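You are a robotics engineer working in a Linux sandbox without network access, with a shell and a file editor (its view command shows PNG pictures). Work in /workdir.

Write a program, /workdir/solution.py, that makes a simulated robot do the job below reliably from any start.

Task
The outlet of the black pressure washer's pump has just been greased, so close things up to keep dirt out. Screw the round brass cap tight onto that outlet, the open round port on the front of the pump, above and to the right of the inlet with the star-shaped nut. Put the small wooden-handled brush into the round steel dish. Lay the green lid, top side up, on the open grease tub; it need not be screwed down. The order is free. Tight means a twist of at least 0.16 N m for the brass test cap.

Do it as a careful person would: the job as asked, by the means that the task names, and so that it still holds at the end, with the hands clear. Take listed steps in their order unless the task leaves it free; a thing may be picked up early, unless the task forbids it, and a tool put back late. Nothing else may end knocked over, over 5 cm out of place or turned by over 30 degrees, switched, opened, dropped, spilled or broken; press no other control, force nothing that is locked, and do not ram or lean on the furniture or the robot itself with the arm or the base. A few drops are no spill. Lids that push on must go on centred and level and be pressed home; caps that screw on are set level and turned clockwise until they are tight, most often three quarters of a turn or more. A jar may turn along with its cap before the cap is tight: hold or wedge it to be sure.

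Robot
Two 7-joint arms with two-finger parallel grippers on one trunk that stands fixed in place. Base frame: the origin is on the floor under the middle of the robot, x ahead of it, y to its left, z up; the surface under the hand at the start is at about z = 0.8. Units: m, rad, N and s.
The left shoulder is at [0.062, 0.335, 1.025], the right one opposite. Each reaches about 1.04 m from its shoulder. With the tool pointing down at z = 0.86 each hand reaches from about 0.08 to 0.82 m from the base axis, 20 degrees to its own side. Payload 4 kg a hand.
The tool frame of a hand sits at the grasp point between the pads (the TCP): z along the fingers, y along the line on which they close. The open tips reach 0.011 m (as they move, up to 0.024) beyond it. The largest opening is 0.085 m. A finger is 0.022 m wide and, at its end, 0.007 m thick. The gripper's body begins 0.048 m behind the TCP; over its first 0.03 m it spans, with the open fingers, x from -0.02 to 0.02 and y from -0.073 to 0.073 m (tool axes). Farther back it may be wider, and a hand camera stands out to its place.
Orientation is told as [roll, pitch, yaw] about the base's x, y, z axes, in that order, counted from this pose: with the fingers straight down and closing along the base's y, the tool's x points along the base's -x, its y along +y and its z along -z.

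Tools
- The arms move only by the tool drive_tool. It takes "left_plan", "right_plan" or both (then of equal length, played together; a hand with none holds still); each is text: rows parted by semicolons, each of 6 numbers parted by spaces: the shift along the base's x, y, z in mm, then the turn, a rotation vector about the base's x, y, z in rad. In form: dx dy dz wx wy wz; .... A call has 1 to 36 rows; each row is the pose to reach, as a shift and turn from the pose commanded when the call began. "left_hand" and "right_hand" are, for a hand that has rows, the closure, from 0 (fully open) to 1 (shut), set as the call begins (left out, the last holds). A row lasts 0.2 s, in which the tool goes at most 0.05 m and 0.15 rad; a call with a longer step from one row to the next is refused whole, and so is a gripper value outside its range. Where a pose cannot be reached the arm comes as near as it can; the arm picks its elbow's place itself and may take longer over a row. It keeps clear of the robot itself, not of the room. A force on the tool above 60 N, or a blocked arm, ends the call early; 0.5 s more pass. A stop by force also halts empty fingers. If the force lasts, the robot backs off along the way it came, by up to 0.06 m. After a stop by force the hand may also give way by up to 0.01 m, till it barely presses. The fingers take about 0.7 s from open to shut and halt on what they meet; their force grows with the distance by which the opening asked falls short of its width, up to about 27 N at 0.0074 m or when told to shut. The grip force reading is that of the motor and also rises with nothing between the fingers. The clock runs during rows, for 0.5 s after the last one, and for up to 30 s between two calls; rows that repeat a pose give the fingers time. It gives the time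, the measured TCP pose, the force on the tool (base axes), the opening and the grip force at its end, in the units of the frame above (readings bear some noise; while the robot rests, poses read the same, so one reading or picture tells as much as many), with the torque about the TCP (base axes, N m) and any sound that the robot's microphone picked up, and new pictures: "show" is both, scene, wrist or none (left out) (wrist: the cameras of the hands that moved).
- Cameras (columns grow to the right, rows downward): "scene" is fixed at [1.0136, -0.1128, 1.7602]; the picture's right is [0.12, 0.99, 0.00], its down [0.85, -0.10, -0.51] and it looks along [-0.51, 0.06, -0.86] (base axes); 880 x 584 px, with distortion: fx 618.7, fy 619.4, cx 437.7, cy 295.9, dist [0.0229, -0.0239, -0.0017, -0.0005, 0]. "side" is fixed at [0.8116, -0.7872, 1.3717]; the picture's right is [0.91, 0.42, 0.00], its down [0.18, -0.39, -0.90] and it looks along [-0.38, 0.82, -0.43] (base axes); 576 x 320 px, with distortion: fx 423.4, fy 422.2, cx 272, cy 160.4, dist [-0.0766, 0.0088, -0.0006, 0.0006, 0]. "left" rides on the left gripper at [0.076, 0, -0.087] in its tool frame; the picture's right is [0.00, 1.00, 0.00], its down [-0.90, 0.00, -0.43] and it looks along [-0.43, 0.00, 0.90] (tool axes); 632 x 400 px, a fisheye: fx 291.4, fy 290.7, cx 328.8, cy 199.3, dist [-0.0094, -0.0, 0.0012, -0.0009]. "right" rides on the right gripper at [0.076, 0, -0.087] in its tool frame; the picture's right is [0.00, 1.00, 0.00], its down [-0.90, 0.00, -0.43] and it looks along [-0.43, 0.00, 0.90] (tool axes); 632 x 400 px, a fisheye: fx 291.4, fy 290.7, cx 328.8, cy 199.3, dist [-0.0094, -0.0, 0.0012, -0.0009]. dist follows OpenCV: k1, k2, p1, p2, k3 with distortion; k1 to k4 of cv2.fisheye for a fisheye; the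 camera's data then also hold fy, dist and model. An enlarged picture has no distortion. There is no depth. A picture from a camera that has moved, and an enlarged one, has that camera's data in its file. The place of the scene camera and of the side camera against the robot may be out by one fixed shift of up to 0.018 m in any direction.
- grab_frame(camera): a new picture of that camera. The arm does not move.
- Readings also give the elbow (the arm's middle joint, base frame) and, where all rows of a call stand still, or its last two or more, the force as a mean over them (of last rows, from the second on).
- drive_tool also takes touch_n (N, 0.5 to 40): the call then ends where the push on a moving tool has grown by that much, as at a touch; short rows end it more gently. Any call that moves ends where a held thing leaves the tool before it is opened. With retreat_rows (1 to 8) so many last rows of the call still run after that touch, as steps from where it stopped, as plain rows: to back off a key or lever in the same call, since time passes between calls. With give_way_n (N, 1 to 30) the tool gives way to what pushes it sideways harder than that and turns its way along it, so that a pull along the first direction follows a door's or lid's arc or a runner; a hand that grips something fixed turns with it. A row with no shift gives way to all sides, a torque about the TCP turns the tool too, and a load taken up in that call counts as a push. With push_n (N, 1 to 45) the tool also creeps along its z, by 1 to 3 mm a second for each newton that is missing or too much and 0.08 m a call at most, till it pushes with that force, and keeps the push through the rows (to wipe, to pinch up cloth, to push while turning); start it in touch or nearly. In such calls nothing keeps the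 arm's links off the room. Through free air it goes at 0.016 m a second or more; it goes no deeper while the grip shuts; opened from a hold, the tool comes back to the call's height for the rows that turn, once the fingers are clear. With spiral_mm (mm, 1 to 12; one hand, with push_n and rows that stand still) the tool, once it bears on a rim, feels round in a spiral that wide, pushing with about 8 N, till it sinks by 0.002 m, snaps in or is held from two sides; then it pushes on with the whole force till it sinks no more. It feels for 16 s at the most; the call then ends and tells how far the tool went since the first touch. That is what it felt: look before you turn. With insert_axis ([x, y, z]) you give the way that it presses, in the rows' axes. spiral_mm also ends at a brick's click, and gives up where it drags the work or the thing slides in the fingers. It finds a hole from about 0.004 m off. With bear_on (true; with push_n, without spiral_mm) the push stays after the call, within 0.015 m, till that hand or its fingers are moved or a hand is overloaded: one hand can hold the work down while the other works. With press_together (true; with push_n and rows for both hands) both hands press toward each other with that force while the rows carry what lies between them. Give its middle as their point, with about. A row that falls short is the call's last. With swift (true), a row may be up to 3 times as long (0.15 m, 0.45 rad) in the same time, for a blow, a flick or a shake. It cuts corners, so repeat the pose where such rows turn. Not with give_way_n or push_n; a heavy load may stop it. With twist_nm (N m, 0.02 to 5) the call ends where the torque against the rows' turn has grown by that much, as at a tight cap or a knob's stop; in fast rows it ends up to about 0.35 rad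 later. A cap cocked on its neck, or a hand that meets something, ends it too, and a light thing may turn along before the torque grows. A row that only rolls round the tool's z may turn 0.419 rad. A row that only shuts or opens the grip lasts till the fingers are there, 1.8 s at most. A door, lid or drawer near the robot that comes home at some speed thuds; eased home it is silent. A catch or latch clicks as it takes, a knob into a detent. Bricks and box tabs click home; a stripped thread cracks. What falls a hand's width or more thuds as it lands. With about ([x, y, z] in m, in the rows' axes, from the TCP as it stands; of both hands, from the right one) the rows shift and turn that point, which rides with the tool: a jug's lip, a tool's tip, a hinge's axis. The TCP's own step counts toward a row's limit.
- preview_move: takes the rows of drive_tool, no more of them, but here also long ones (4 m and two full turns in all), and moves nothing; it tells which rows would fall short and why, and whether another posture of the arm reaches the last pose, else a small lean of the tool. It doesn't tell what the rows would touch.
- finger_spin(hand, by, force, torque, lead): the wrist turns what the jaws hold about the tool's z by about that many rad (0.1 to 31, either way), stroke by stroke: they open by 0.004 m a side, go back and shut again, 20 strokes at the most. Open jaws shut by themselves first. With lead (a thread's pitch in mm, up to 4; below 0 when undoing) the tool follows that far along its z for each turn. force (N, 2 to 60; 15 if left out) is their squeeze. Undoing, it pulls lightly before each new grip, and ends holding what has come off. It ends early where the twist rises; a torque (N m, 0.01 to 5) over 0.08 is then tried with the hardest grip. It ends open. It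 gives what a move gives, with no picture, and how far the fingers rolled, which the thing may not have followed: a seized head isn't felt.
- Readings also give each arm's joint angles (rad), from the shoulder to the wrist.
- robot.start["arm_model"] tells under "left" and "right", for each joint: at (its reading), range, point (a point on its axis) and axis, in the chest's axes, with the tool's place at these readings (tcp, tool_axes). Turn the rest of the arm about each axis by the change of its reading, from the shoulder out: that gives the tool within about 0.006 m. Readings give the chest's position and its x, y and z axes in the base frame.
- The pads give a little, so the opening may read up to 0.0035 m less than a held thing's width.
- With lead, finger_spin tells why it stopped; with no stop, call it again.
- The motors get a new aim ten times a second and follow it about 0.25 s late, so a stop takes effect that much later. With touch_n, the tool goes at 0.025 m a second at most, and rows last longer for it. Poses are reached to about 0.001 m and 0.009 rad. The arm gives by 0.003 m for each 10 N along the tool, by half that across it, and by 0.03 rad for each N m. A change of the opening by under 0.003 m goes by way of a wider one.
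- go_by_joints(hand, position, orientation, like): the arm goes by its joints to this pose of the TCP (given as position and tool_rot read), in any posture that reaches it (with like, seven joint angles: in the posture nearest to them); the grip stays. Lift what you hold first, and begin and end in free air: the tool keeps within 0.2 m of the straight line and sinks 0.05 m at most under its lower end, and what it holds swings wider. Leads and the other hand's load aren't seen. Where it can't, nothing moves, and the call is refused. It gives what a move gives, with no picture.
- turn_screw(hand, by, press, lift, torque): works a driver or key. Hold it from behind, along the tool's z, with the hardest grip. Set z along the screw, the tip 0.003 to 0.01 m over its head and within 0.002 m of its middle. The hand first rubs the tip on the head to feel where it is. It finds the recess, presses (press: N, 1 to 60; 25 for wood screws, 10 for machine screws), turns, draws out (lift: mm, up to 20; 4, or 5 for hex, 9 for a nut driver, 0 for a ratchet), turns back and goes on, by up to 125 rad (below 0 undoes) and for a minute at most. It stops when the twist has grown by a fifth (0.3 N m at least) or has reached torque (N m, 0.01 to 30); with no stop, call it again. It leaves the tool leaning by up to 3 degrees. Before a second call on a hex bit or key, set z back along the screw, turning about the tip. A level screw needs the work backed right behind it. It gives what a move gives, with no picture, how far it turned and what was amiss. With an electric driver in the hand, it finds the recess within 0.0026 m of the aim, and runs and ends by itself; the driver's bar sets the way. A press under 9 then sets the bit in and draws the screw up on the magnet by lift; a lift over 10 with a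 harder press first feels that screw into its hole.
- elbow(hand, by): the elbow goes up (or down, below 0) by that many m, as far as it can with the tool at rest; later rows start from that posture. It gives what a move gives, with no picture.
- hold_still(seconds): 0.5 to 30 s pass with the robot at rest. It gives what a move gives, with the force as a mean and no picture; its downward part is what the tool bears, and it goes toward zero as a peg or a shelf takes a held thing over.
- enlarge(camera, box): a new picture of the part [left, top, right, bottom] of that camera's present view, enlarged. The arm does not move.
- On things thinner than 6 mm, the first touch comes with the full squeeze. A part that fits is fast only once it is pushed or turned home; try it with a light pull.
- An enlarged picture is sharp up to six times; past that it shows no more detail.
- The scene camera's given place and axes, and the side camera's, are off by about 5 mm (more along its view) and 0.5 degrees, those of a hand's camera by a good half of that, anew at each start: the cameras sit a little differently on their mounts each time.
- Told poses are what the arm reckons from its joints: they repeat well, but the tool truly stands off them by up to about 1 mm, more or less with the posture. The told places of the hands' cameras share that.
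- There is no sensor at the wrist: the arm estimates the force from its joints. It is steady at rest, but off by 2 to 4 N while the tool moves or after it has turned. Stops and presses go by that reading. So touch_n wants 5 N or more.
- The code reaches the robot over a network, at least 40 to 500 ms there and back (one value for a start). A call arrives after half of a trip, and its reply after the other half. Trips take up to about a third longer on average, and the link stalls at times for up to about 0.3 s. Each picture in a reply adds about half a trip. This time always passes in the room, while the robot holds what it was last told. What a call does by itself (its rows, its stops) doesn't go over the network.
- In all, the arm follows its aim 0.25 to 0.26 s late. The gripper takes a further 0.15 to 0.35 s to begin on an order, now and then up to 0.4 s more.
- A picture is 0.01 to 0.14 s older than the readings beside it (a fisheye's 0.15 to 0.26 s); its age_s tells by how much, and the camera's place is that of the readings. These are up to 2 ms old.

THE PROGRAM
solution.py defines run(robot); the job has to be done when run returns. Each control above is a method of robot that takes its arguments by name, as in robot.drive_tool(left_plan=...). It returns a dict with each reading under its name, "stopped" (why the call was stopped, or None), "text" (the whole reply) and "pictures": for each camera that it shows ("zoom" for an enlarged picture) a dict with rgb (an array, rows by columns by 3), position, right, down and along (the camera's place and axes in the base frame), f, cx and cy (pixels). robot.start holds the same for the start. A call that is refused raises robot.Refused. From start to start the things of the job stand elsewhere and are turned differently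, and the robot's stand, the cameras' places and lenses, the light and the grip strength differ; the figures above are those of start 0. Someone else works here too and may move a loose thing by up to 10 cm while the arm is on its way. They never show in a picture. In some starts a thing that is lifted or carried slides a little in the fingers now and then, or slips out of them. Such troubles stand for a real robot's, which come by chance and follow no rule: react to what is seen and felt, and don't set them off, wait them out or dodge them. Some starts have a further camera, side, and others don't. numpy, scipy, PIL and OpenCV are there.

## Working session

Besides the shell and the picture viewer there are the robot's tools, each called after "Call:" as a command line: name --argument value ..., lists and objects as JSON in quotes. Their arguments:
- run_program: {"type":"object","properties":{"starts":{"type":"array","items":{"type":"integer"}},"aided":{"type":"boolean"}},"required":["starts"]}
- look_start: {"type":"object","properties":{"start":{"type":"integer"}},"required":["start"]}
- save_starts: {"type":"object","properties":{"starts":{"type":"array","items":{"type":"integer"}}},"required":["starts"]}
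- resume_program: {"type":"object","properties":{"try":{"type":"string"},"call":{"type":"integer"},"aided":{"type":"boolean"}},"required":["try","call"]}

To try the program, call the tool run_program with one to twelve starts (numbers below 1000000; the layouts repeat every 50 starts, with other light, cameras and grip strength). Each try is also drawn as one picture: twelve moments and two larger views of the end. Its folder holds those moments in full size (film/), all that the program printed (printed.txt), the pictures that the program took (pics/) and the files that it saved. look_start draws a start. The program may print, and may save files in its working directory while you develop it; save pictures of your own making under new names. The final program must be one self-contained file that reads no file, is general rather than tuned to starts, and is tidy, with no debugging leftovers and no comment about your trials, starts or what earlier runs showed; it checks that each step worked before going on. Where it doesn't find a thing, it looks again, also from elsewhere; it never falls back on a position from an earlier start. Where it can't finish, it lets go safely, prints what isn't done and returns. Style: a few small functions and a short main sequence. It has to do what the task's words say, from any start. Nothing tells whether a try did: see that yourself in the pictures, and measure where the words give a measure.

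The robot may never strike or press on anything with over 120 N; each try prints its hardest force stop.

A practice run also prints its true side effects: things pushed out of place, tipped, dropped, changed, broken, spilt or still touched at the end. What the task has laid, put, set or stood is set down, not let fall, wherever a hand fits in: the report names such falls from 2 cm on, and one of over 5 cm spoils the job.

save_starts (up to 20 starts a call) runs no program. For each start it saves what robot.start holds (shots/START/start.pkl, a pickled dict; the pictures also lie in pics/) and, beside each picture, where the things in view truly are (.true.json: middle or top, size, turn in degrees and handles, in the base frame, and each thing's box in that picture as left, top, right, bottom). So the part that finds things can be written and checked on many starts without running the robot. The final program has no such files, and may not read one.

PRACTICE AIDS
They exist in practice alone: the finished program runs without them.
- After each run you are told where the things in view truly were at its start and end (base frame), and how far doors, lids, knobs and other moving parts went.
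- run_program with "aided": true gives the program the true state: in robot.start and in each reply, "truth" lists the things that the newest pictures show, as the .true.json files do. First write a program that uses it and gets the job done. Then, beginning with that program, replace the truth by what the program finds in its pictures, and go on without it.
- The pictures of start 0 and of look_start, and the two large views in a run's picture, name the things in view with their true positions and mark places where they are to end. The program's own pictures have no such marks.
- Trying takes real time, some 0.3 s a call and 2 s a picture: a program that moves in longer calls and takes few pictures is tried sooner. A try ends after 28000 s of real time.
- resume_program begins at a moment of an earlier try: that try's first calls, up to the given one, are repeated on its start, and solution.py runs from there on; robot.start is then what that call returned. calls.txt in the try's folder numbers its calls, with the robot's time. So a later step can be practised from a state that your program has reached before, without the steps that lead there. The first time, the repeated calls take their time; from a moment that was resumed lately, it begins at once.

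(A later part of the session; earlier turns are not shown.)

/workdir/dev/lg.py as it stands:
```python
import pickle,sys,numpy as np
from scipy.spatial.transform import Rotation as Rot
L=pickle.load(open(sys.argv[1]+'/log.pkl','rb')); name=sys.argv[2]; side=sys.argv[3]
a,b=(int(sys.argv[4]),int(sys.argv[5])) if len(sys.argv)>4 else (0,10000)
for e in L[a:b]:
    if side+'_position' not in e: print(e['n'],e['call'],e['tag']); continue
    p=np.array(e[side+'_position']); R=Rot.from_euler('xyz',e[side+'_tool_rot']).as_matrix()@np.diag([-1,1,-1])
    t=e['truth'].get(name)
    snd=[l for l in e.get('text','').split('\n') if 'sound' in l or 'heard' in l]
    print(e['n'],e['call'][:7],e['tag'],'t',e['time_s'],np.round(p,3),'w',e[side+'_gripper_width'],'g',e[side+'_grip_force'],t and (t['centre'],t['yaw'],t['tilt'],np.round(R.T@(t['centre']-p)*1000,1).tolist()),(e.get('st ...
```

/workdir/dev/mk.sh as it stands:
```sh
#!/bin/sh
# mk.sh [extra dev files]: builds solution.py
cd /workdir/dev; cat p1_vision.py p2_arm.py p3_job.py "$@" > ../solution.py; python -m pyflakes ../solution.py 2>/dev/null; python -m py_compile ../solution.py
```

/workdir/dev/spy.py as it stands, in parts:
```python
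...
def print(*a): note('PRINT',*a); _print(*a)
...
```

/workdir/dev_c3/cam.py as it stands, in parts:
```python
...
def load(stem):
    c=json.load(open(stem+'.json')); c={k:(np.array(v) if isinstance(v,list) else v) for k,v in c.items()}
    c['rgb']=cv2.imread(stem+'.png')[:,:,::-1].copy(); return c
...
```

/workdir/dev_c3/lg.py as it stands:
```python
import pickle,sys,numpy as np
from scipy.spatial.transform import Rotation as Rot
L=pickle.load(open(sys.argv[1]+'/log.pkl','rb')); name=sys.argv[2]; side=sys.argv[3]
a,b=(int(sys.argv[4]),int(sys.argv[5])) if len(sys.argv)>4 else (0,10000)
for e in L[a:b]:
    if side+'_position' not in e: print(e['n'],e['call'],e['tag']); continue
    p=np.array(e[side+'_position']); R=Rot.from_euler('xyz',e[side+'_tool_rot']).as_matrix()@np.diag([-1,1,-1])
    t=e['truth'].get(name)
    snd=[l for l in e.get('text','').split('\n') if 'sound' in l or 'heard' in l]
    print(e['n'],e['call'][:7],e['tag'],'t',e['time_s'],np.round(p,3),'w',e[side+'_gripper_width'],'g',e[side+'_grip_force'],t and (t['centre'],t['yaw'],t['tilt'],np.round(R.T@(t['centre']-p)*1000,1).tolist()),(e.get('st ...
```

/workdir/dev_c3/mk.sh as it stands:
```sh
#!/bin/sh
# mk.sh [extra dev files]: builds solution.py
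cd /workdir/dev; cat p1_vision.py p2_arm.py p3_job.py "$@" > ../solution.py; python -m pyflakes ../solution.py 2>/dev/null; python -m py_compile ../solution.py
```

Call:
run_program --starts '[32,31,9,13,17,18,19,20,21,23,34,37]' --aided true

```text
start 32: the program ran to its end; ended at 391 s after 127 calls; force stops 0; side effects: none; picture: runs/022_start32/film.png
truly, at the start (base frame, m): small grease brush middle [0.636, -0.235, 0.804], turned 82.0 degrees; parts dish top [0.573, -0.404, 0.814], turned 82.0 degrees; pressure washer middle [0.874, -0.225, 0.929], turned -90.0 degrees; lid of the grease tub middle [0.664, 0.015, 0.805], turned -12.0 degrees; tub of silicone grease middle [0.473, -0.004, 0.82], turned 152.0 degrees; brass test cap middle [0.52, -0.12, 0.809], turned -90.0 degrees; hose nipple for the inlet middle [0.635, 0.13, 0.821], turned -90.0 degrees
truly, at the end (base frame, m): small grease brush middle [0.573, -0.413, 0.833], turned 75.0 degrees; parts dish top [0.573, -0.404, 0.814], turned 82.0 degrees; pressure washer middle [0.874, -0.225, 0.929], turned -90.0 degrees; lid of the grease tub middle [0.473, -0.004, 0.839], turned -12.0 degrees; tub of silicone grease middle [0.473, -0.004, 0.82], turned 152.0 degrees; steel parts dish middle [0.573, -0.404, 0.821], turned 82.0 degrees; washer switch middle [0.784, -0.322, 0.929], turned to 0.0 degrees (shut 0.0, open 90.0)
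truly, parts that move: washer switch turns from 0 (shut) to 90 (open) degrees: 0 at the start, 0 to 0 on the way, 0 at the end; inlet swivel nut turns from 0 (shut) to 360 (open) degrees: -0 at the start, -0 to -0 on the way, -0 at the end; upper middle drawer of the work bench slides from 0 (shut) to 360 (open) mm: 0 at the start, 0 to 0 on the way, 0 at the end; pressure knob turns from 0 (shut) to 270 (open) degrees: 0 at the start, 0 to 0 on the way, 0 at the end; washer hood turns from 0 (shut) to 100 (open) degrees: -0 at the start, -0 to -0 on the way, -0 at the end; motor fan turns from 0 (shut) to 360 (open) degrees: 0 at the start, 0 to 0 on the way, 0 at the end; upper right drawer of the work bench slides from 0 (shut) to 360 (open) mm: 0 at the start, 0 to 0 on the way, 0 at the end; release sleeve of the hose coupler slides from 0 (shut) to 5 (open) mm: -0 at the start, -0 to -0 on the way, -0 at the end
All done.

start 31: the program ran to its end; ended at 396 s after 127 calls; force stops 0; side effects: none; picture: runs/022_start31/film.png
truly, at the start (base frame, m): small grease brush middle [0.636, -0.185, 0.804], turned 82.0 degrees; parts dish top [0.484, -0.2, 0.814], turned 96.0 degrees; pressure washer middle [0.874, -0.175, 0.929], turned -90.0 degrees; lid of the grease tub middle [0.444, 0.405, 0.805], turned -107.0 degrees; tub of silicone grease middle [0.568, 0.214, 0.82], turned -87.0 degrees; steel parts dish middle [0.484, -0.2, 0.821], turned 96.0 degrees; brass test cap middle [0.52, -0.07, 0.809], turned -90.0 degrees
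truly, at the end (base frame, m): small grease brush middle [0.485, -0.209, 0.833], turned 90.0 degrees; parts dish top [0.484, -0.2, 0.814], turned 96.0 degrees; pressure washer middle [0.874, -0.175, 0.929], turned -90.0 degrees; lid of the grease tub middle [0.568, 0.215, 0.839], turned -167.0 degrees; tub of silicone grease middle [0.568, 0.215, 0.82], turned -87.0 degrees; steel parts dish middle [0.484, -0.2, 0.821], turned 96.0 degrees
truly, parts that move: washer switch turns from 0 (shut) to 90 (open) degrees: 0 at the start, 0 to 0 on the way, 0 at the end; washer hood turns from 0 (shut) to 100 (open) degrees: -0 at the start, -0 to -0 on the way, -0 at the end; upper middle drawer of the work bench slides from 0 (shut) to 360 (open) mm: 0 at the start, 0 to 0 on the way, 0 at the end; inlet swivel nut turns from 0 (shut) to 360 (open) degrees: -0 at the start, -0 to -0 on the way, 0 at the end; pressure knob turns from 0 (shut) to 270 (open) degrees: 0 at the start, 0 to 0 on the way, 0 at the end; lower middle drawer of the work bench slides from 0 (shut) to 360 (open) mm: 0 at the start, 0 to 0 on the way, 0 at the end; motor fan turns from 0 (shut) to 360 (open) degrees: 0 at the start, 0 to 0 on the way, -0 at the end; upper left drawer of the work bench slides from 0 (shut) to 360 (open) mm: 0 at the start, 0 to 0 on the way, 0 at the end
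All done.

start 9: the program ran to its end; ended at 412 s after 127 calls; force stops 0; side effects: none; picture: runs/022_start9/film.png
truly, at the start (base frame, m): small grease brush middle [0.636, -0.235, 0.804], turned 82.0 degrees; parts dish top [0.506, -0.286, 0.814], turned 107.0 degrees; pressure washer middle [0.874, -0.225, 0.929], turned -90.0 degrees; lid of the grease tub middle [0.465, 0.239, 0.805], turned -164.0 degrees; tub of silicone grease middle [0.39, 0.11, 0.82], turned 80.0 degrees; brass test cap middle [0.52, -0.12, 0.809], turned -90.0 degrees; steel parts dish middle [0.506, -0.286, 0.821], turned 107.0 degrees
truly, at the end (base frame, m): small grease brush middle [0.506, -0.295, 0.833], turned 90.0 degrees; parts dish top [0.506, -0.286, 0.814], turned 107.0 degrees; pressure washer middle [0.874, -0.225, 0.929], turned -90.0 degrees; lid of the grease tub middle [0.39, 0.11, 0.839], turned -165.0 degrees; tub of silicone grease middle [0.39, 0.11, 0.82], turned 80.0 degrees; steel parts dish middle [0.506, -0.286, 0.821], turned 107.0 degrees; washer switch middle [0.784, -0.322, 0.929], turned to 0.0 degrees (shut 0.0, open 90.0)
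truly, parts that move: washer switch turns from 0 (shut) to 90 (open) degrees: 0 at the start, 0 to 0 on the way, 0 at the end; inlet swivel nut turns from 0 (shut) to 360 (open) degrees: -0 at the start, -0 to -0 on the way, 0 at the end; upper middle drawer of the work bench slides from 0 (shut) to 360 (open) mm: 0 at the start, 0 to 0 on the way, 0 at the end; pressure knob turns from 0 (shut) to 270 (open) degrees: 0 at the start, 0 to 0 on the way, 0 at the end; washer hood turns from 0 (shut) to 100 (open) degrees: -0 at the start, -0 to -0 on the way, -0 at the end; motor fan turns from 0 (shut) to 360 (open) degrees: 0 at the start, 0 to 0 on the way, -0 at the end; lower middle drawer of the work bench slides from 0 (shut) to 360 (open) mm: 0 at the start, 0 to 0 on the way, 0 at the end; upper left drawer of the work bench slides from 0 (shut) to 360 (open) mm: 0 at the start, 0 to 0 on the way, 0 at the end
All done.

start 13: the program ran to its end; ended at 379 s after 127 calls; force stops 0; side effects: none; picture: runs/022_start13/film.png
truly, at the start (base frame, m): small grease brush middle [0.586, -0.135, 0.804], turned 82.0 degrees; parts dish top [0.5, -0.293, 0.814], turned 1.0 degrees; pressure washer middle [0.824, -0.125, 0.929], turned -90.0 degrees; lid of the grease tub middle [0.343, 0.436, 0.805], turned 138.0 degrees; tub of silicone grease middle [0.503, -0.09, 0.82], turned 92.0 degrees; brass test cap middle [0.47, -0.02, 0.809], turned -90.0 degrees; steel parts dish middle [0.5, -0.293, 0.821], turned 1.0 degrees
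truly, at the end (base frame, m): small grease brush middle [0.501, -0.302, 0.833], turned 90.0 degrees; parts dish top [0.5, -0.293, 0.814], turned 1.0 degrees; pressure washer middle [0.824, -0.125, 0.929], turned -90.0 degrees; lid of the grease tub middle [0.503, -0.09, 0.839], turned 74.0 degrees; tub of silicone grease middle [0.503, -0.09, 0.82], turned 93.0 degrees; steel parts dish middle [0.5, -0.293, 0.821], turned 1.0 degrees; cotton-tipped drying swab middle [0.65, -0.525, 0.804], turned -90.0 degrees; hose nipple for the inlet middle [0.585, 0.23, 0.821], turned -90.0 degrees; washer switch middle [0.734, -0.222, 0.929], turned to 0.0 degrees (shut 0.0, open 90.0); blue rag middle [0.692, 0.396, 0.804], its own corners [[0.555, 0.496, 0.803], [0.596, 0.26, 0.804], [0.829, 0.301, 0.803], [0.793, 0.53, 0.803]], 100% lying open
truly, parts that move: washer switch turns from 0 (shut) to 90 (open) degrees: 0 at the start, 0 to 0 on the way, 0 at the end; washer hood turns from 0 (shut) to 100 (open) degrees: -0 at the start, -0 to -0 on the way, -0 at the end; pressure knob turns from 0 (shut) to 270 (open) degrees: 0 at the start, 0 to 0 on the way, 0 at the end; inlet swivel nut turns from 0 (shut) to 360 (open) degrees: -0 at the start, -0 to -0 on the way, 0 at the end; upper middle drawer of the work bench slides from 0 (shut) to 360 (open) mm: 0 at the start, 0 to 0 on the way, 0 at the end; motor fan turns from 0 (shut) to 360 (open) degrees: 0 at the start, 0 to 0 on the way, 0 at the end; upper right drawer of the work bench slides from 0 (shut) to 360 (open) mm: 0 at the start, 0 to 0 on the way, 0 at the end; upper left drawer of the work bench slides from 0 (shut) to 360 (open) mm: 0 at the start, 0 to 0 on the way, 0 at the end
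All done.

start 17: the program ran to its end; ended at 412 s after 127 calls; force stops 0; side effects: none; picture: runs/022_start17/film.png
truly, at the start (base frame, m): small grease brush middle [0.536, -0.235, 0.804], turned 82.0 degrees; parts dish top [0.384, -0.365, 0.814], turned -120.0 degrees; pressure washer middle [0.774, -0.224, 0.929], turned -90.0 degrees; lid of the grease tub middle [0.395, 0.19, 0.805], turned 130.0 degrees; tub of silicone grease middle [0.444, 0.042, 0.82], turned -180.0 degrees; pressure knob middle [0.766, -0.087, 1.031], turned to 0.0 degrees (shut 0.0, open 270.0); steel parts dish middle [0.384, -0.365, 0.821], turned -120.0 degrees; hose nipple for the inlet middle [0.535, 0.13, 0.821], turned -90.0 degrees; inlet swivel nut middle [0.714, -0.069, 0.911], turned to -0.0 degrees (shut 0.0, open 360.0); brass test cap middle [0.42, -0.12, 0.809], turned -90.0 degrees; washer switch middle [0.684, -0.322, 0.929], turned to 0.0 degrees (shut 0.0, open 90.0); brass jetter middle [0.607, -0.069, 0.806], turned 28.0 degrees
truly, at the end (base frame, m): small grease brush middle [0.384, -0.373, 0.833], turned 90.0 degrees; parts dish top [0.384, -0.365, 0.814], turned -120.0 degrees; pressure washer middle [0.774, -0.224, 0.929], turned -90.0 degrees; lid of the grease tub middle [0.444, 0.042, 0.839], turned 131.0 degrees; tub of silicone grease middle [0.444, 0.042, 0.82], turned -180.0 degrees; steel parts dish middle [0.384, -0.365, 0.821], turned -120.0 degrees; washer switch middle [0.684, -0.322, 0.929], turned to 0.0 degrees (shut 0.0, open 90.0); washer hood middle [0.76, -0.245, 1.023], turned to -0.0 degrees (shut 0.0, open 100.0); bent steel pick middle [0.617, -0.242, 0.805], turned 86.0 degrees; motor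 fan middle [0.774, -0.401, 0.918], turned to -0.0 degrees (shut 0.0, open 360.0); blue rag middle [0.641, 0.296, 0.804], its own corners [[0.505, 0.396, 0.803], [0.546, 0.16, 0.804], [0.779, 0.201, 0.803], [0.743, 0.43, 0.803]], 100% lying open; cotton-tipped drying swab middle [0.6, -0.625, 0.804], turned -90.0 degrees
truly, parts that move: pressure knob turns from 0 (shut) to 270 (open) degrees: 0 at the start, 0 to 0 on the way, 0 at the end; inlet swivel nut turns from 0 (shut) to 360 (open) degrees: -0 at the start, -0 to -0 on the way, 0 at the end; washer switch turns from 0 (shut) to 90 (open) degrees: 0 at the start, 0 to 0 on the way, 0 at the end; washer hood turns from 0 (shut) to 100 (open) degrees: -0 at the start, -0 to -0 on the way, -0 at the end; motor fan turns from 0 (shut) to 360 (open) degrees: 0 at the start, 0 to 0 on the way, -0 at the end; upper middle drawer of the work bench slides from 0 (shut) to 360 (open) mm: 0 at the start, 0 to 0 on the way, 0 at the end; release sleeve of the hose coupler slides from 0 (shut) to 5 (open) mm: -0 at the start, -0 to -0 on the way, -0 at the end; upper right drawer of the work bench slides from 0 (shut) to 360 (open) mm: 0 at the start, 0 to 0 on the way, 0 at the end
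All done.

start 18: the program ran to its end; ended at 397 s after 126 calls; force stops 0; side effects: none; picture: runs/022_start18/film.png
truly, at the start (base frame, m): small grease brush middle [0.636, -0.185, 0.804], turned 82.0 degrees; parts dish top [0.457, -0.386, 0.814], turned 76.0 degrees; pressure washer middle [0.874, -0.174, 0.929], turned -90.0 degrees; lid of the grease tub middle [0.495, 0.344, 0.805], turned -17.0 degrees; tub of silicone grease middle [0.501, 0.035, 0.82], turned -36.0 degrees; steel parts dish middle [0.457, -0.386, 0.821], turned 76.0 degrees
truly, at the end (base frame, m): small grease brush middle [0.458, -0.396, 0.833], turned 90.0 degrees; parts dish top [0.457, -0.386, 0.814], turned 76.0 degrees; pressure washer middle [0.874, -0.174, 0.929], turned -90.0 degrees; lid of the grease tub middle [0.501, 0.035, 0.839], turned -17.0 degrees; tub of silicone grease middle [0.501, 0.035, 0.82], turned -36.0 degrees; steel parts dish middle [0.457, -0.386, 0.821], turned 76.0 degrees
truly, parts that move: washer switch turns from 0 (shut) to 90 (open) degrees: 0 at the start, 0 to 0 on the way, 0 at the end; washer hood turns from 0 (shut) to 100 (open) degrees: -0 at the start, -0 to -0 on the way, -0 at the end; upper middle drawer of the work bench slides from 0 (shut) to 360 (open) mm: 0 at the start, 0 to 0 on the way, 0 at the end; inlet swivel nut turns from 0 (shut) to 360 (open) degrees: -0 at the start, -0 to -0 on the way, 0 at the end; pressure knob turns from 0 (shut) to 270 (open) degrees: 0 at the start, 0 to 0 on the way, 0 at the end; upper right drawer of the work bench slides from 0 (shut) to 360 (open) mm: 0 at the start, 0 to 0 on the way, 0 at the end; lower right drawer of the work bench slides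 from 0 (shut) to 360 (open) mm: 0 at the start, 0 to 0 on the way, 0 at the end; upper left drawer of the work bench slides from 0 (shut) to 360 (open) mm: 0 at the start, 0 to 0 on the way, 0 at the end
All done.

start 19: the program ran to its end; ended at 390 s after 126 calls; force stops 0; side effects: none; picture: runs/022_start19/film.png
truly, at the start (base frame, m): small grease brush middle [0.586, -0.185, 0.804], turned 82.0 degrees; parts dish top [0.403, -0.296, 0.814], turned 154.0 degrees; pressure washer middle [0.824, -0.175, 0.929], turned -90.0 degrees; lid of the grease tub middle [0.465, 0.37, 0.805], turned 129.0 degrees; tub of silicone grease middle [0.487, 0.058, 0.82], turned -8.0 degrees; brass test cap middle [0.47, -0.07, 0.809], turned -90.0 degrees; steel parts dish middle [0.403, -0.296, 0.821], turned 154.0 degrees
truly, at the end (base frame, m): small grease brush middle [0.403, -0.305, 0.833], turned 90.0 degrees; parts dish top [0.403, -0.296, 0.814], turned 154.0 degrees; pressure washer middle [0.824, -0.175, 0.929], turned -90.0 degrees; lid of the grease tub middle [0.487, 0.058, 0.839], turned 99.0 degrees; tub of silicone grease middle [0.487, 0.058, 0.82], turned -7.0 degrees; steel parts dish middle [0.403, -0.296, 0.821], turned 154.0 degrees; washer switch middle [0.734, -0.272, 0.929], turned to 0.0 degrees (shut 0.0, open 90.0); cotton-tipped drying swab middle [0.65, -0.575, 0.804], turned -90.0 degrees
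truly, parts that move: washer switch turns from 0 (shut) to 90 (open) degrees: 0 at the start, 0 to 0 on the way, 0 at the end; washer hood turns from 0 (shut) to 100 (open) degrees: -0 at the start, -0 to -0 on the way, -0 at the end; inlet swivel nut turns from 0 (shut) to 360 (open) degrees: -0 at the start, -0 to -0 on the way, 0 at the end; pressure knob turns from 0 (shut) to 270 (open) degrees: 0 at the start, 0 to 0 on the way, 0 at the end; upper middle drawer of the work bench slides from 0 (shut) to 360 (open) mm: 0 at the start, 0 to 0 on the way, 0 at the end; upper right drawer of the work bench slides from 0 (shut) to 360 (open) mm: 0 at the start, 0 to 0 on the way, 0 at the end; motor fan turns from 0 (shut) to 360 (open) degrees: 0 at the start, 0 to 0 on the way, 0 at the end; lower middle drawer of the work bench slides from 0 (shut) to 360 (open) mm: 0 at the start, 0 to 0 on the way, 0 at the end
All done.

start 20: the program ran to its end; ended at 388 s after 126 calls; force stops 0; side effects: none; picture: runs/022_start20/film.png
truly, at the start (base frame, m): small grease brush middle [0.536, -0.235, 0.804], turned 82.0 degrees; parts dish top [0.298, -0.232, 0.814], turned -180.0 degrees; pressure washer middle [0.774, -0.225, 0.929], turned -90.0 degrees; lid of the grease tub middle [0.418, 0.273, 0.805], turned 150.0 degrees; tub of silicone grease middle [0.295, 0.119, 0.82], turned 36.0 degrees; steel parts dish middle [0.298, -0.232, 0.821], turned -180.0 degrees; washer switch middle [0.684, -0.322, 0.929], turned to 0.0 degrees (shut 0.0, open 90.0); brass test cap middle [0.42, -0.12, 0.809], turned -90.0 degrees; hose nipple for the inlet middle [0.535, 0.13, 0.821], turned -90.0 degrees; washer hood middle [0.76, -0.245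, 1.023], turned to -0.0 degrees (shut 0.0, open 100.0)
truly, at the end (base frame, m): small grease brush middle [0.3, -0.24, 0.833], turned 90.0 degrees; parts dish top [0.298, -0.232, 0.814], turned -180.0 degrees; pressure washer middle [0.774, -0.225, 0.929], turned -90.0 degrees; lid of the grease tub middle [0.295, 0.118, 0.839], turned 150.0 degrees; tub of silicone grease middle [0.295, 0.118, 0.82], turned 36.0 degrees; washer switch middle [0.684, -0.322, 0.929], turned to 0.0 degrees (shut 0.0, open 90.0); washer hood middle [0.76, -0.245, 1.023], turned to -0.0 degrees (shut 0.0, open 100.0); steel parts dish middle [0.298, -0.232, 0.821], turned -180.0 degrees; motor fan middle [0.774, -0.401, 0.918], turned to 0.0 degrees (shut 0.0, open 360.0); bent steel pick middle [0.617, -0.242, 0.805], turned 86.0 degrees; blue rag middle [0.642, 0.296, 0.804], its own corners [[0.505, 0.396, 0.803], [0.546, 0.16, 0.804], [0.779, 0.201, 0.803], [0.743, 0.43, 0.803]], 100% lying open; cotton-tipped drying swab middle [0.6, -0.625, 0.804], turned -90.0 degrees
truly, parts that move: washer switch turns from 0 (shut) to 90 (open) degrees: 0 at the start, 0 to 0 on the way, 0 at the end; washer hood turns from 0 (shut) to 100 (open) degrees: -0 at the start, -0 to -0 on the way, -0 at the end; motor fan turns from 0 (shut) to 360 (open) degrees: 0 at the start, 0 to 0 on the way, 0 at the end; pressure knob turns from 0 (shut) to 270 (open) degrees: 0 at the start, 0 to 0 on the way, 0 at the end; inlet swivel nut turns from 0 (shut) to 360 (open) degrees: -0 at the start, -0 to -0 on the way, 0 at the end; upper middle drawer of the work bench slides from 0 (shut) to 360 (open) mm: 0 at the start, 0 to 0 on the way, 0 at the end; release sleeve of the hose coupler slides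 from 0 (shut) to 5 (open) mm: -0 at the start, -0 to -0 on the way, -0 at the end; lower middle drawer of the work bench slides from 0 (shut) to 360 (open) mm: 0 at the start, 0 to 0 on the way, 0 at the end
All done.

start 21: the program ran to its end; ended at 453 s after 141 calls; force stops 0; side effects: none; picture: runs/022_start21/film.png
truly, at the start (base frame, m): small grease brush middle [0.586, -0.185, 0.804], turned 82.0 degrees; parts dish top [0.511, -0.374, 0.814], turned 157.0 degrees; pressure washer middle [0.824, -0.175, 0.929], turned -90.0 degrees; lid of the grease tub middle [0.462, 0.306, 0.805], turned 54.0 degrees; tub of silicone grease middle [0.35, -0.043, 0.82], turned 164.0 degrees; steel parts dish middle [0.511, -0.374, 0.821], turned 157.0 degrees
truly, at the end (base frame, m): small grease brush middle [0.514, -0.382, 0.833], turned 105.0 degrees; parts dish top [0.511, -0.374, 0.814], turned 157.0 degrees; pressure washer middle [0.824, -0.175, 0.929], turned -90.0 degrees; lid of the grease tub middle [0.35, -0.043, 0.839], turned 55.0 degrees; tub of silicone grease middle [0.35, -0.043, 0.82], turned 164.0 degrees; steel parts dish middle [0.511, -0.374, 0.821], turned 157.0 degrees; washer switch middle [0.734, -0.272, 0.929], turned to 0.0 degrees (shut 0.0, open 90.0); cotton-tipped drying swab middle [0.65, -0.575, 0.804], turned -90.0 degrees
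truly, parts that move: washer switch turns from 0 (shut) to 90 (open) degrees: 0 at the start, 0 to 0 on the way, 0 at the end; washer hood turns from 0 (shut) to 100 (open) degrees: -0 at the start, -0 to -0 on the way, -0 at the end; inlet swivel nut turns from 0 (shut) to 360 (open) degrees: -0 at the start, -0 to -0 on the way, -0 at the end; pressure knob turns from 0 (shut) to 270 (open) degrees: 0 at the start, 0 to 0 on the way, 0 at the end; upper middle drawer of the work bench slides from 0 (shut) to 360 (open) mm: 0 at the start, 0 to 0 on the way, 0 at the end; motor fan turns from 0 (shut) to 360 (open) degrees: 0 at the start, 0 to 0 on the way, 0 at the end; upper right drawer of the work bench slides from 0 (shut) to 360 (open) mm: 0 at the start, 0 to 0 on the way, 0 at the end; upper left drawer of the work bench slides from 0 (shut) to 360 (open) mm: 0 at the start, 0 to 0 on the way, 0 at the end
Trying again: the brush has been moved
All done.

start 23: the program ran to its end; ended at 419 s after 127 calls; force stops 0; side effects: none; picture: runs/022_start23/film.png
truly, at the start (base frame, m): small grease brush middle [0.586, -0.135, 0.804], turned 82.0 degrees; parts dish top [0.386, -0.173, 0.814], turned -44.0 degrees; pressure washer middle [0.824, -0.125, 0.929], turned -90.0 degrees; lid of the grease tub middle [0.49, 0.374, 0.805], turned 3.0 degrees; tub of silicone grease middle [0.339, 0.275, 0.82], turned 97.0 degrees; steel parts dish middle [0.386, -0.173, 0.821], turned -44.0 degrees; brass test cap middle [0.47, -0.02, 0.809], turned -90.0 degrees
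truly, at the end (base frame, m): small grease brush middle [0.386, -0.182, 0.833], turned 90.0 degrees; parts dish top [0.386, -0.173, 0.814], turned -44.0 degrees; pressure washer middle [0.824, -0.125, 0.929], turned -90.0 degrees; lid of the grease tub middle [0.338, 0.275, 0.839], turned 3.0 degrees; tub of silicone grease middle [0.338, 0.275, 0.82], turned 97.0 degrees; hose nipple for the inlet middle [0.585, 0.23, 0.821], turned -90.0 degrees; cotton-tipped drying swab middle [0.65, -0.525, 0.804], turned -90.0 degrees; steel parts dish middle [0.386, -0.173, 0.821], turned -44.0 degrees; washer switch middle [0.734, -0.222, 0.929], turned to 0.0 degrees (shut 0.0, open 90.0); blue rag middle [0.692, 0.396, 0.804], its own corners [[0.555, 0.496, 0.803], [0.596, 0.26, 0.804], [0.829, 0.301, 0.803], [0.793, 0.53, 0.803]], 100% lying open
truly, parts that move: washer switch turns from 0 (shut) to 90 (open) degrees: 0 at the start, 0 to 0 on the way, 0 at the end; washer hood turns from 0 (shut) to 100 (open) degrees: -0 at the start, -0 to -0 on the way, -0 at the end; pressure knob turns from 0 (shut) to 270 (open) degrees: 0 at the start, 0 to 0 on the way, 0 at the end; inlet swivel nut turns from 0 (shut) to 360 (open) degrees: -0 at the start, -0 to -0 on the way, 0 at the end; upper middle drawer of the work bench slides from 0 (shut) to 360 (open) mm: 0 at the start, 0 to 0 on the way, 0 at the end; lower middle drawer of the work bench slides from 0 (shut) to 360 (open) mm: 0 at the start, 0 to 0 on the way, 0 at the end; upper left drawer of the work bench slides from 0 (shut) to 360 (open) mm: 0 at the start, 0 to 0 on the way, 0 at the end; lower left drawer of the work bench slides from 0 (shut) to 360 (open) mm: 0 at the start, 0 to 0 on the way, 0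 at the end
All done.

start 34: the program ran to its end; ended at 513 s after 168 calls; force stops 0; side effects: none; picture: runs/022_start34/film.png
truly, at the start (base frame, m): small grease brush middle [0.536, -0.185, 0.804], turned 82.0 degrees; parts dish top [0.296, -0.438, 0.814], turned 179.0 degrees; pressure washer middle [0.774, -0.175, 0.929], turned -90.0 degrees; lid of the grease tub middle [0.409, 0.009, 0.805], turned 95.0 degrees; tub of silicone grease middle [0.28, -0.072, 0.82], turned -13.0 degrees; brass test cap middle [0.42, -0.07, 0.809], turned -90.0 degrees
truly, at the end (base frame, m): small grease brush middle [0.295, -0.447, 0.833], turned 75.0 degrees; parts dish top [0.296, -0.438, 0.814], turned 179.0 degrees; pressure washer middle [0.774, -0.175, 0.929], turned -90.0 degrees; lid of the grease tub middle [0.28, -0.071, 0.839], turned 94.0 degrees; tub of silicone grease middle [0.28, -0.071, 0.82], turned -13.0 degrees; steel parts dish middle [0.296, -0.438, 0.821], turned 179.0 degrees; washer switch middle [0.684, -0.272, 0.929], turned to 0.0 degrees (shut 0.0, open 90.0); cotton-tipped drying swab middle [0.6, -0.575, 0.804], turned -90.0 degrees; blue rag middle [0.642, 0.346, 0.804], its own corners [[0.505, 0.446, 0.803], [0.546, 0.21, 0.804], [0.779, 0.251, 0.803], [0.743, 0.48, 0.803]], 100% lying open; motor fan middle [0.774, -0.351, 0.918], turned to -0.0 degrees (shut 0.0, open 360.0); hose nipple for the inlet middle [0.535, 0.18, 0.821], turned -90.0 degrees; washer hood middle [0.76, -0.195, 1.023], turned to -0.0 degrees (shut 0.0, open 100.0); bent steel pick middle [0.617, -0.192, 0.805], turned 86.0 degrees
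truly, parts that move: washer switch turns from 0 (shut) to 90 (open) degrees: 0 at the start, 0 to 0 on the way, 0 at the end; motor fan turns from 0 (shut) to 360 (open) degrees: 0 at the start, 0 to 0 on the way, -0 at the end; washer hood turns from 0 (shut) to 100 (open) degrees: -0 at the start, -0 to -0 on the way, -0 at the end; pressure knob turns from 0 (shut) to 270 (open) degrees: 0 at the start, 0 to 0 on the way, 0 at the end; inlet swivel nut turns from 0 (shut) to 360 (open) degrees: -0 at the start, -0 to -0 on the way, 0 at the end; upper middle drawer of the work bench slides from 0 (shut) to 360 (open) mm: 0 at the start, 0 to 0 on the way, 0 at the end; upper right drawer of the work bench slides from 0 (shut) to 360 (open) mm: 0 at the start, 0 to 0 on the way, 0 at the end; lower right drawer of the work bench slides from 0 (shut) to 360 (open) mm: 0 at the start, 0 to 0 on the way, 0 at the end
Trying again: the lid has been moved
Trying again: the cap slipped out of the fingers
All done.

start 37: the program ran to its end; ended at 447 s after 134 calls; force stops 0; side effects: none; picture: runs/022_start37/film.png
truly, at the start (base frame, m): small grease brush middle [0.586, -0.235, 0.804], turned 82.0 degrees; parts dish top [0.447, -0.462, 0.814], turned -59.0 degrees; pressure washer middle [0.824, -0.225, 0.929], turned -90.0 degrees; lid of the grease tub middle [0.392, 0.335, 0.805], turned -32.0 degrees; tub of silicone grease middle [0.678, 0.056, 0.82], turned -74.0 degrees; brass test cap middle [0.47, -0.12, 0.809], turned -90.0 degrees; hose nipple for the inlet middle [0.585, 0.13, 0.821], turned -90.0 degrees
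truly, at the end (base frame, m): small grease brush middle [0.443, -0.47, 0.833], turned 75.0 degrees; parts dish top [0.447, -0.462, 0.814], turned -59.0 degrees; pressure washer middle [0.824, -0.225, 0.929], turned -90.0 degrees; lid of the grease tub middle [0.68, 0.056, 0.839], turned -18.0 degrees; tub of silicone grease middle [0.68, 0.056, 0.82], turned -73.0 degrees; steel parts dish middle [0.447, -0.462, 0.821], turned -59.0 degrees; washer switch middle [0.734, -0.322, 0.929], turned to 0.0 degrees (shut 0.0, open 90.0)
truly, parts that move: washer switch turns from 0 (shut) to 90 (open) degrees: 0 at the start, 0 to 0 on the way, 0 at the end; inlet swivel nut turns from 0 (shut) to 360 (open) degrees: -0 at the start, -0 to -0 on the way, 0 at the end; pressure knob turns from 0 (shut) to 270 (open) degrees: 0 at the start, 0 to 0 on the way, 0 at the end; washer hood turns from 0 (shut) to 100 (open) degrees: -0 at the start, -0 to -0 on the way, -0 at the end; upper middle drawer of the work bench slides from 0 (shut) to 360 (open) mm: 0 at the start, 0 to 0 on the way, 0 at the end; upper right drawer of the work bench slides from 0 (shut) to 360 (open) mm: 0 at the start, 0 to 0 on the way, 0 at the end; lower right drawer of the work bench slides from 0 (shut) to 360 (open) mm: 0 at the start, 0 to 0 on the way, 0 at the end; upper left drawer of the work bench slides from 0 (shut) to 360 (open) mm: 0 at the start, 0 to 0 on the way, 0 at the end
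All done.
```

```bash
cd /workdir; python dev/chk.py 'runs/022*' v
```

```text
022_start9 128 cap [ 3.  -0.5 -0. ] lid [ 0.  0. 19.] t0 brush [ 0. -9. 12.] [('10.35', 'the twist at the wrist rose ')]
022_start13 128 cap [ 3.  -0.5 -0. ] lid [ 0.  0. 19.] t0 brush [ 1. -9. 12.] [('10.332', 'the twist at the wrist rose ')]
022_start17 128 cap [ 3.  -1.5 -0. ] lid [ 0.  0. 19.] t0 brush [ 0. -8. 12.] [('10.35', 'the twist at the wrist rose ')]
022_start18 127 cap [ 3.  -1.5 -0. ] lid [ 0.  0. 19.] t0 brush [  1. -10.  12.] [('10.332', 'the twist at the wrist rose ')]
022_start19 127 cap [ 3.  -0.5 -0. ] lid [ 0.  0. 19.] t0 brush [ 0. -9. 12.] [('10.332', 'the twist at the wrist rose ')]
       54 stop stow_brush/fetch/pick/feel: stopped in row 34 (right hand): the force on the tool changed by as much as was asked; the commanded pose now
022_start20 127 cap [ 3.  -0.5 -0. ] lid [ 0.  0. 19.] t0 brush [ 2. -8. 12.] [('10.35', 'the twist at the wrist rose ')]
022_start21 142 cap [ 3.  -0.5 -0. ] lid [ 0.  0. 19.] t0 brush [ 3. -8. 12.] [('14.905', ''), ('0.035', 'the twist at the wrist rose ')]
       55 pick brush 0.00 [ 64.5 -12.2   3. ]
       62 measure brush 0.53 [ 5.1  2.8 11.9]
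       55 PRINT Trying again: the brush has been moved
       68 stop stow_brush/fetch/pick/feel: stopped in row 34 (right hand): the force on the tool changed by as much as was asked; the commanded pose now
022_start23 128 cap [ 3.  -0.5 -0. ] lid [ 0.  0. 19.] t0 brush [ 0. -9. 12.] [('10.35', 'the twist at the wrist rose ')]
022_start31 128 cap [ 3.  -0.5 -0. ] lid [ 0.  0. 19.] t0 brush [ 1. -9. 12.] [('10.35', 'the twist at the wrist rose ')]
022_start32 128 cap [ 3.  -0.5 -0. ] lid [ 0.  0. 19.] t0 brush [ 0. -9. 12.] [('11.24', 'the twist at the wrist rose ')]
       73 look_at_outlet outlet 0.77 [ 1.9 -2.4  3.7]
       88 look_at_load cap 0.68 [ 3.2 -1.6  3.9]
       98 look_at_outlet cap 0.66 [ 3.3 -2.   4. ]
       105 look_at_outlet cap 0.62 [ 3.8 -2.3  4.2]
       122 look_at_outlet cap 0.63 [ 3.1 -2.   4.8]
022_start34 169 cap [ 3.  -0.5 -0. ] lid [ 0.  0. 19.] t0 brush [-1. -9. 12.] [('10.35', 'the twist at the wrist rose ')]
       31 pick lid 0.01 [-34.4 -77.6   1.7]
       38 measure lid 0.19 [ -6.3 -27.9  30.3]
       31 PRINT Trying again: the lid has been moved
       102 PRINT Trying again: the cap slipped out of the fingers
       103 stop clear_hands: stopped in row 1 (right hand): the held thing left the tool; the commanded pose is now the measured one
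022_start37 135 cap [ 3.  -0.5 -0. ] lid [ 0.  0. 19.] t0 brush [-4. -8. 12.] [('10.332', 'the twist at the wrist rose ')]
```

```bash
cd /workdir; python - <<'E'
import pickle,glob
L=pickle.load(open('/workdir/runs/022_start21/log.pkl','rb'))
for e in L:
    if e['call']=='finger_spin': print(e['n'],[l for l in e['text'].split('\n') if not l.startswith(('left','right_e','chest'))])
for run in sorted(glob.glob('runs/022*')):
    L=pickle.load(open(run+'/log.pkl','rb'))
    i=[i for i,e in enumerate(L) if e['tag'].endswith('press_in') and 'thread' in e['tag']][-1]
    j=[i for i,e in enumerate(L) if e['call']=='finger_spin'][0]
    print(run[5:],'grip',L[i]['right_grip_force'],'x',[e['right_position'][0] for e in L[i:i+3]],'F',[e['right_wrist_force'][0] for e in L[i:i+3]],'spin t',round(L[j]['time_s']-L[j-1]['time_s']),[l for l in L[j]['text'].split('\n') if 'strokes' in l], 'lid',[e['tag'].split('/')[-1] for e in L if 'cover_tub/put/' in e['tag'] and ('feel' in e['tag'] or 'press' in e['tag'])])
E
python dev/lg.py runs/022_start21 cap right 108 119 | cut -c1-170
```

```text
115 ['time_s: 376.6', 'right_position: [0.7358, -0.0512, 0.9647]', 'right_tool_rot: [1.571, -1.046, -1.585]', 'right_wrist_force: [-0.2, 0.1, -0.4]', 'right_mean force: [-0.58, -0.01, -0.57]', 'right_moment: [0.08, 0.54, 0.01]', 'right_gripper_width: 0.0445', 'right_grip_force: 0.1', 'right_joint angles: [0.695, 0.983, 0.058, 1.792, 2.424, 1.258, -0.325]', 'fingers rolled: 14.905', 'strokes: 8']
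116 ['time_s: 388.8', 'right_position: [0.7356, -0.0512, 0.9642]', 'right_tool_rot: [1.567, -0.978, -1.576]', 'right_wrist_force: [0.5, -0.2, 0.4]', 'right_mean force: [0.2, 0.0, 0.74]', 'right_moment: [0.17, 0.63, 0.03]', 'right_gripper_width: 0.0437', 'right_grip_force: 0.1', 'right_joint angles: [0.679, 0.981, 0.038, 1.796, 2.438, 1.265, -0.386]', 'fingers rolled: 0.035', 'strokes: 2', 'stopped: the twist at the wrist rose to the torque asked for']
022_start13 grip 31.0 x [0.7337, 0.7342, 0.7342] F [-7.3, -10.0, 16.5] spin t 55 ['strokes: 6'] lid ['feel']
022_start17 grip 43.8 x [0.6845, 0.6854, 0.6854] F [-12.5, -10.8, 17.8] spin t 55 ['strokes: 6'] lid ['feel']
022_start18 grip 32.9 x [0.7831, 0.7838, 0.7838] F [2.8, -9.5, 16.4] spin t 55 ['strokes: 6'] lid ['feel']
022_start19 grip 43.5 x [0.7328, 0.7336, 0.7335] F [0.6, -10.4, 18.5] spin t 55 ['strokes: 6'] lid ['feel']
022_start20 grip 22.9 x [0.6851, 0.6865, 0.6859] F [-4.8, -9.4, 19.1] spin t 57 ['strokes: 6'] lid ['feel']
022_start21 grip 24.1 x [0.733, 0.7339, 0.7337] F [-2.0, -10.2, 17.4] spin t 88 ['strokes: 8'] lid ['feel']
022_start23 grip 29.6 x [0.7328, 0.7335, 0.7335] F [-2.3, -10.1, 18.3] spin t 56 ['strokes: 6'] lid ['feel']
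022_start31 grip 24.2 x [0.7857, 0.7866, 0.7847] F [-1.2, -11.1, 16.3] spin t 56 ['strokes: 6'] lid ['feel']
022_start32 grip 43.0 x [0.7752, 0.7849, 0.7848] F [-9.9, -10.5, 18.5] spin t 57 ['strokes: 6'] lid ['feel']
022_start34 grip 31.2 x [0.6843, 0.6848, 0.6846] F [-14.1, -10.7, 17.0] spin t 55 ['strokes: 6'] lid ['feel']
022_start37 grip 29.0 x [0.7317, 0.7323, 0.7322] F [-1.0, -10.9, 18.0] spin t 55 ['strokes: 6'] lid ['feel', 'feel', 'press_in']
022_start9 grip 21.8 x [0.7853, 0.7861, 0.7842] F [-5.6, -10.2, 14.5] spin t 57 ['strokes: 6'] lid ['feel', 'feel']
108 drive_t cap_outlet/start_thread/move t 277.3 [ 0.685 -0.048  0.964] w 0.0495 g 0.1 ([0.751, -0.052, 0.965], -90.0, 90, [-2.3, 2.6, 65.9]) 
109 drive_t cap_outlet/start_thread/move t 278.5 [ 0.693 -0.05   0.966] w 0.0491 g 0.1 ([0.751, -0.052, 0.965], -90.0, 90, [-1.1, -0.2, 57.8]) 
110 drive_t cap_outlet/look_at_outlet/travel/skirt/move t 282.7 [ 0.699 -0.05   0.964] w 0.085 g 0.0 ([0.751, -0.052, 0.965], -90.0, 90, [-0.6, -1.6, 51.9]) 
111 enlarge cap_outlet/look_at_outlet/look
112 drive_t cap_outlet/tighten/set_fingers t 285.2 [ 0.699 -0.05   0.965] w 0.0491 g 0.1 ([0.751, -0.052, 0.965], -90.0, 90, [-0.4, -1.5, 51.9]) 
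113 drive_t cap_outlet/tighten/set_fingers t 286.4 [ 0.699 -0.05   0.965] w 0.0491 g 0.1 ([0.751, -0.052, 0.965], -90.0, 90, [-0.4, -1.6, 51.9]) 
114 drive_t cap_outlet/tighten/move t 288.2 [ 0.733 -0.05   0.964] w 0.0491 g 0.1 ([0.751, -0.052, 0.965], -90.0, 90, [-0.6, -1.6, 17.6]) 
115 finger_ cap_outlet/tighten t 376.6 [ 0.736 -0.051  0.965] w 0.0445 g 0.1 ([0.753, -0.052, 0.965], 90.0, 90, [-0.5, -0.3, 17.2]) 
116 finger_ cap_outlet/tighten t 388.8 [ 0.736 -0.051  0.964] w 0.0437 g 0.1 ([0.753, -0.052, 0.965], 90.0, 90, [-1.1, -0.1, 17.4]) the twist at the wrist rose to the tor
117 drive_t cap_outlet/tighten/move t 390.2 [ 0.696 -0.051  0.964] w 0.0499 g 0.0 ([0.753, -0.052, 0.965], 90.0, 90, [-1.2, 0.4, 57.5]) 
118 drive_t cap_outlet/look_at_outlet/travel/skirt/move t 392.1 [ 0.699 -0.05   0.965] w 0.085 g 0.1 ([0.753, -0.052, 0.965], 90.0, 90, [-0.1, -1.7, 53.9]) 
```

```bash
cd /workdir; grep -n "finger_spin" runs/022_start9/calls.txt | cut -c1-150; cat > dev/x1.py <<'E'

def run(robot):
    def go(turn, n=3, hand=None, **kw):
        rows = "; ".join("0 0 0 %.4f 0 0" % (turn * min(1, (i + 1) / n)) for i in range(n + 3))
        if hand is not None: kw["right_hand"] = hand
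        r = robot.drive_tool(right_plan=rows, **kw)
        return r
    def sweep(tag, step, count):
        out = []
        for _ in range(count):
            r = go(step); out.append("%.2f" % r["right_moment"][0])
        print(tag, "grip", r["right_grip_force"], *out)
    sweep("free ccw", -0.02, 6); sweep("free cw", 0.02, 6)
    go(0, hand=1); go(0)
    sweep("held cw", 0.01, 10)
    go(0, hand=0.45); go(0); sweep("free", -0.01, 3); go(0, hand=1); go(0)
    sweep("held ccw", -0.01, 24); sweep("held ccw", -0.05, 8)
E
cat > dev/x2.py <<'E'

def run(robot):
    def go(turn, n=3, hand=None, **kw):
        rows = "; ".join("0 0 0 %.4f 0 0" % (turn * min(1, (i + 1) / n)) for i in range(n + 3))
        if hand is not None: kw["right_hand"] = hand
        return robot.drive_tool(right_plan=rows, **kw)
    def sweep(tag, step, count):
        out = []
        for _ in range(count):
            r = go(step); out.append("%.2f" % r["right_moment"][0])
        print(tag, "grip", r["right_grip_force"], *out)
    sweep("free cw", 0.02, 4); sweep("free ccw", -0.02, 6)
    go(0, hand=1); go(0)
    sweep("held ccw", -0.01, 24); sweep("held ccw", -0.05, 12)
    go(0, hand=0.45); go(0); sweep("free ccw", -0.02, 4)
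E
cp dev/x2.py solution.py
```

```text
102:102 342.5 s finger_spin
```

Call:
resume_program --try "runs/022_start9" --call 102 --aided true

```text
start 9: the program ran to its end; ended at 452 s after 54 calls; force stops 0; side effects: none; picture: runs/023_start9/film.png
truly, at the start (base frame, m): small grease brush middle [0.636, -0.235, 0.804], turned 82.0 degrees; parts dish top [0.506, -0.286, 0.814], turned 107.0 degrees; pressure washer middle [0.874, -0.225, 0.929], turned -90.0 degrees; lid of the grease tub middle [0.465, 0.239, 0.805], turned -164.0 degrees; tub of silicone grease middle [0.39, 0.11, 0.82], turned 80.0 degrees; brass test cap middle [0.52, -0.12, 0.809], turned -90.0 degrees; steel parts dish middle [0.506, -0.286, 0.821], turned 107.0 degrees
truly, at the end (base frame, m): small grease brush middle [0.506, -0.295, 0.833], turned 90.0 degrees; parts dish top [0.506, -0.286, 0.814], turned 107.0 degrees; pressure washer middle [0.874, -0.225, 0.929], turned -90.0 degrees; lid of the grease tub middle [0.39, 0.11, 0.839], turned -165.0 degrees; tub of silicone grease middle [0.39, 0.11, 0.82], turned 80.0 degrees; brass test cap middle [0.803, -0.102, 0.965], turned 90.0 degrees; inlet swivel nut middle [0.814, -0.069, 0.911], turned to 0.0 degrees (shut 0.0, open 360.0); inlet screen middle [0.814, -0.069, 0.911], turned -90.0 degrees; pressure knob middle [0.866, -0.088, 1.031], turned to 0.0 degrees (shut 0.0, open 270.0); gauge needle middle [0.851, -0.045, 1.029], turned to -0.0 degrees (shut 0.0, open 270.0); washer hood middle [0.86, -0.245, 1.023], turned to -0.0 degrees (shut 0.0, open 100.0); brass jetter middle [0.707, -0.07, 0.806], turned 28.0 degrees; washer switch middle [0.784, -0.322, 0.929], turned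 to 0.0 degrees (shut 0.0, open 90.0); bent steel pick middle [0.717, -0.242, 0.805], turned 86.0 degrees; release sleeve of the hose coupler middle [0.87, 0.083, 0.817], slid to -0.0 (shut 0.0, open 0.005); orange hose coupler middle [0.87, 0.099, 0.816], turned -28.0 degrees
truly, parts that move: washer switch turns from 0 (shut) to 90 (open) degrees: 0 at the start, 0 to 0 on the way, 0 at the end; inlet swivel nut turns from 0 (shut) to 360 (open) degrees: -0 at the start, -0 to -0 on the way, 0 at the end; upper middle drawer of the work bench slides from 0 (shut) to 360 (open) mm: 0 at the start, 0 to 0 on the way, 0 at the end; pressure knob turns from 0 (shut) to 270 (open) degrees: 0 at the start, 0 to 0 on the way, 0 at the end; washer hood turns from 0 (shut) to 100 (open) degrees: -0 at the start, -0 to -0 on the way, -0 at the end; motor fan turns from 0 (shut) to 360 (open) degrees: 0 at the start, 0 to 0 on the way, 0 at the end; lower middle drawer of the work bench slides from 0 (shut) to 360 (open) mm: 0 at the start, 0 to 0 on the way, 0 at the end; upper left drawer of the work bench slides from 0 (shut) to 360 (open) mm: 0 at the start, 0 to 0 on the way, 0 at the end
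free cw grip 0.0 -0.13 -0.14 -0.10 -0.08
free ccw grip 0.0 -0.15 -0.19 -0.17 -0.20 -0.17 -0.12
held ccw grip 21.6 0.15 0.19 0.23 0.23 0.27 0.22 0.25 0.24 0.24 0.19 0.23 0.30 0.28 0.27 0.21 0.17 0.14 0.06 0.05 0.06 0.11 0.08 0.05 0.08
held ccw grip 21.1 0.00 0.01 -0.08 -0.09 -0.09 -0.07 -0.02 -0.15 -0.12 -0.15 -0.16 -0.21
free ccw grip 0.0 -0.27 -0.27 -0.37 -0.30
```

```bash
cd /workdir/dev; ./mk.sh spy.py
```

```text
(no output)
```

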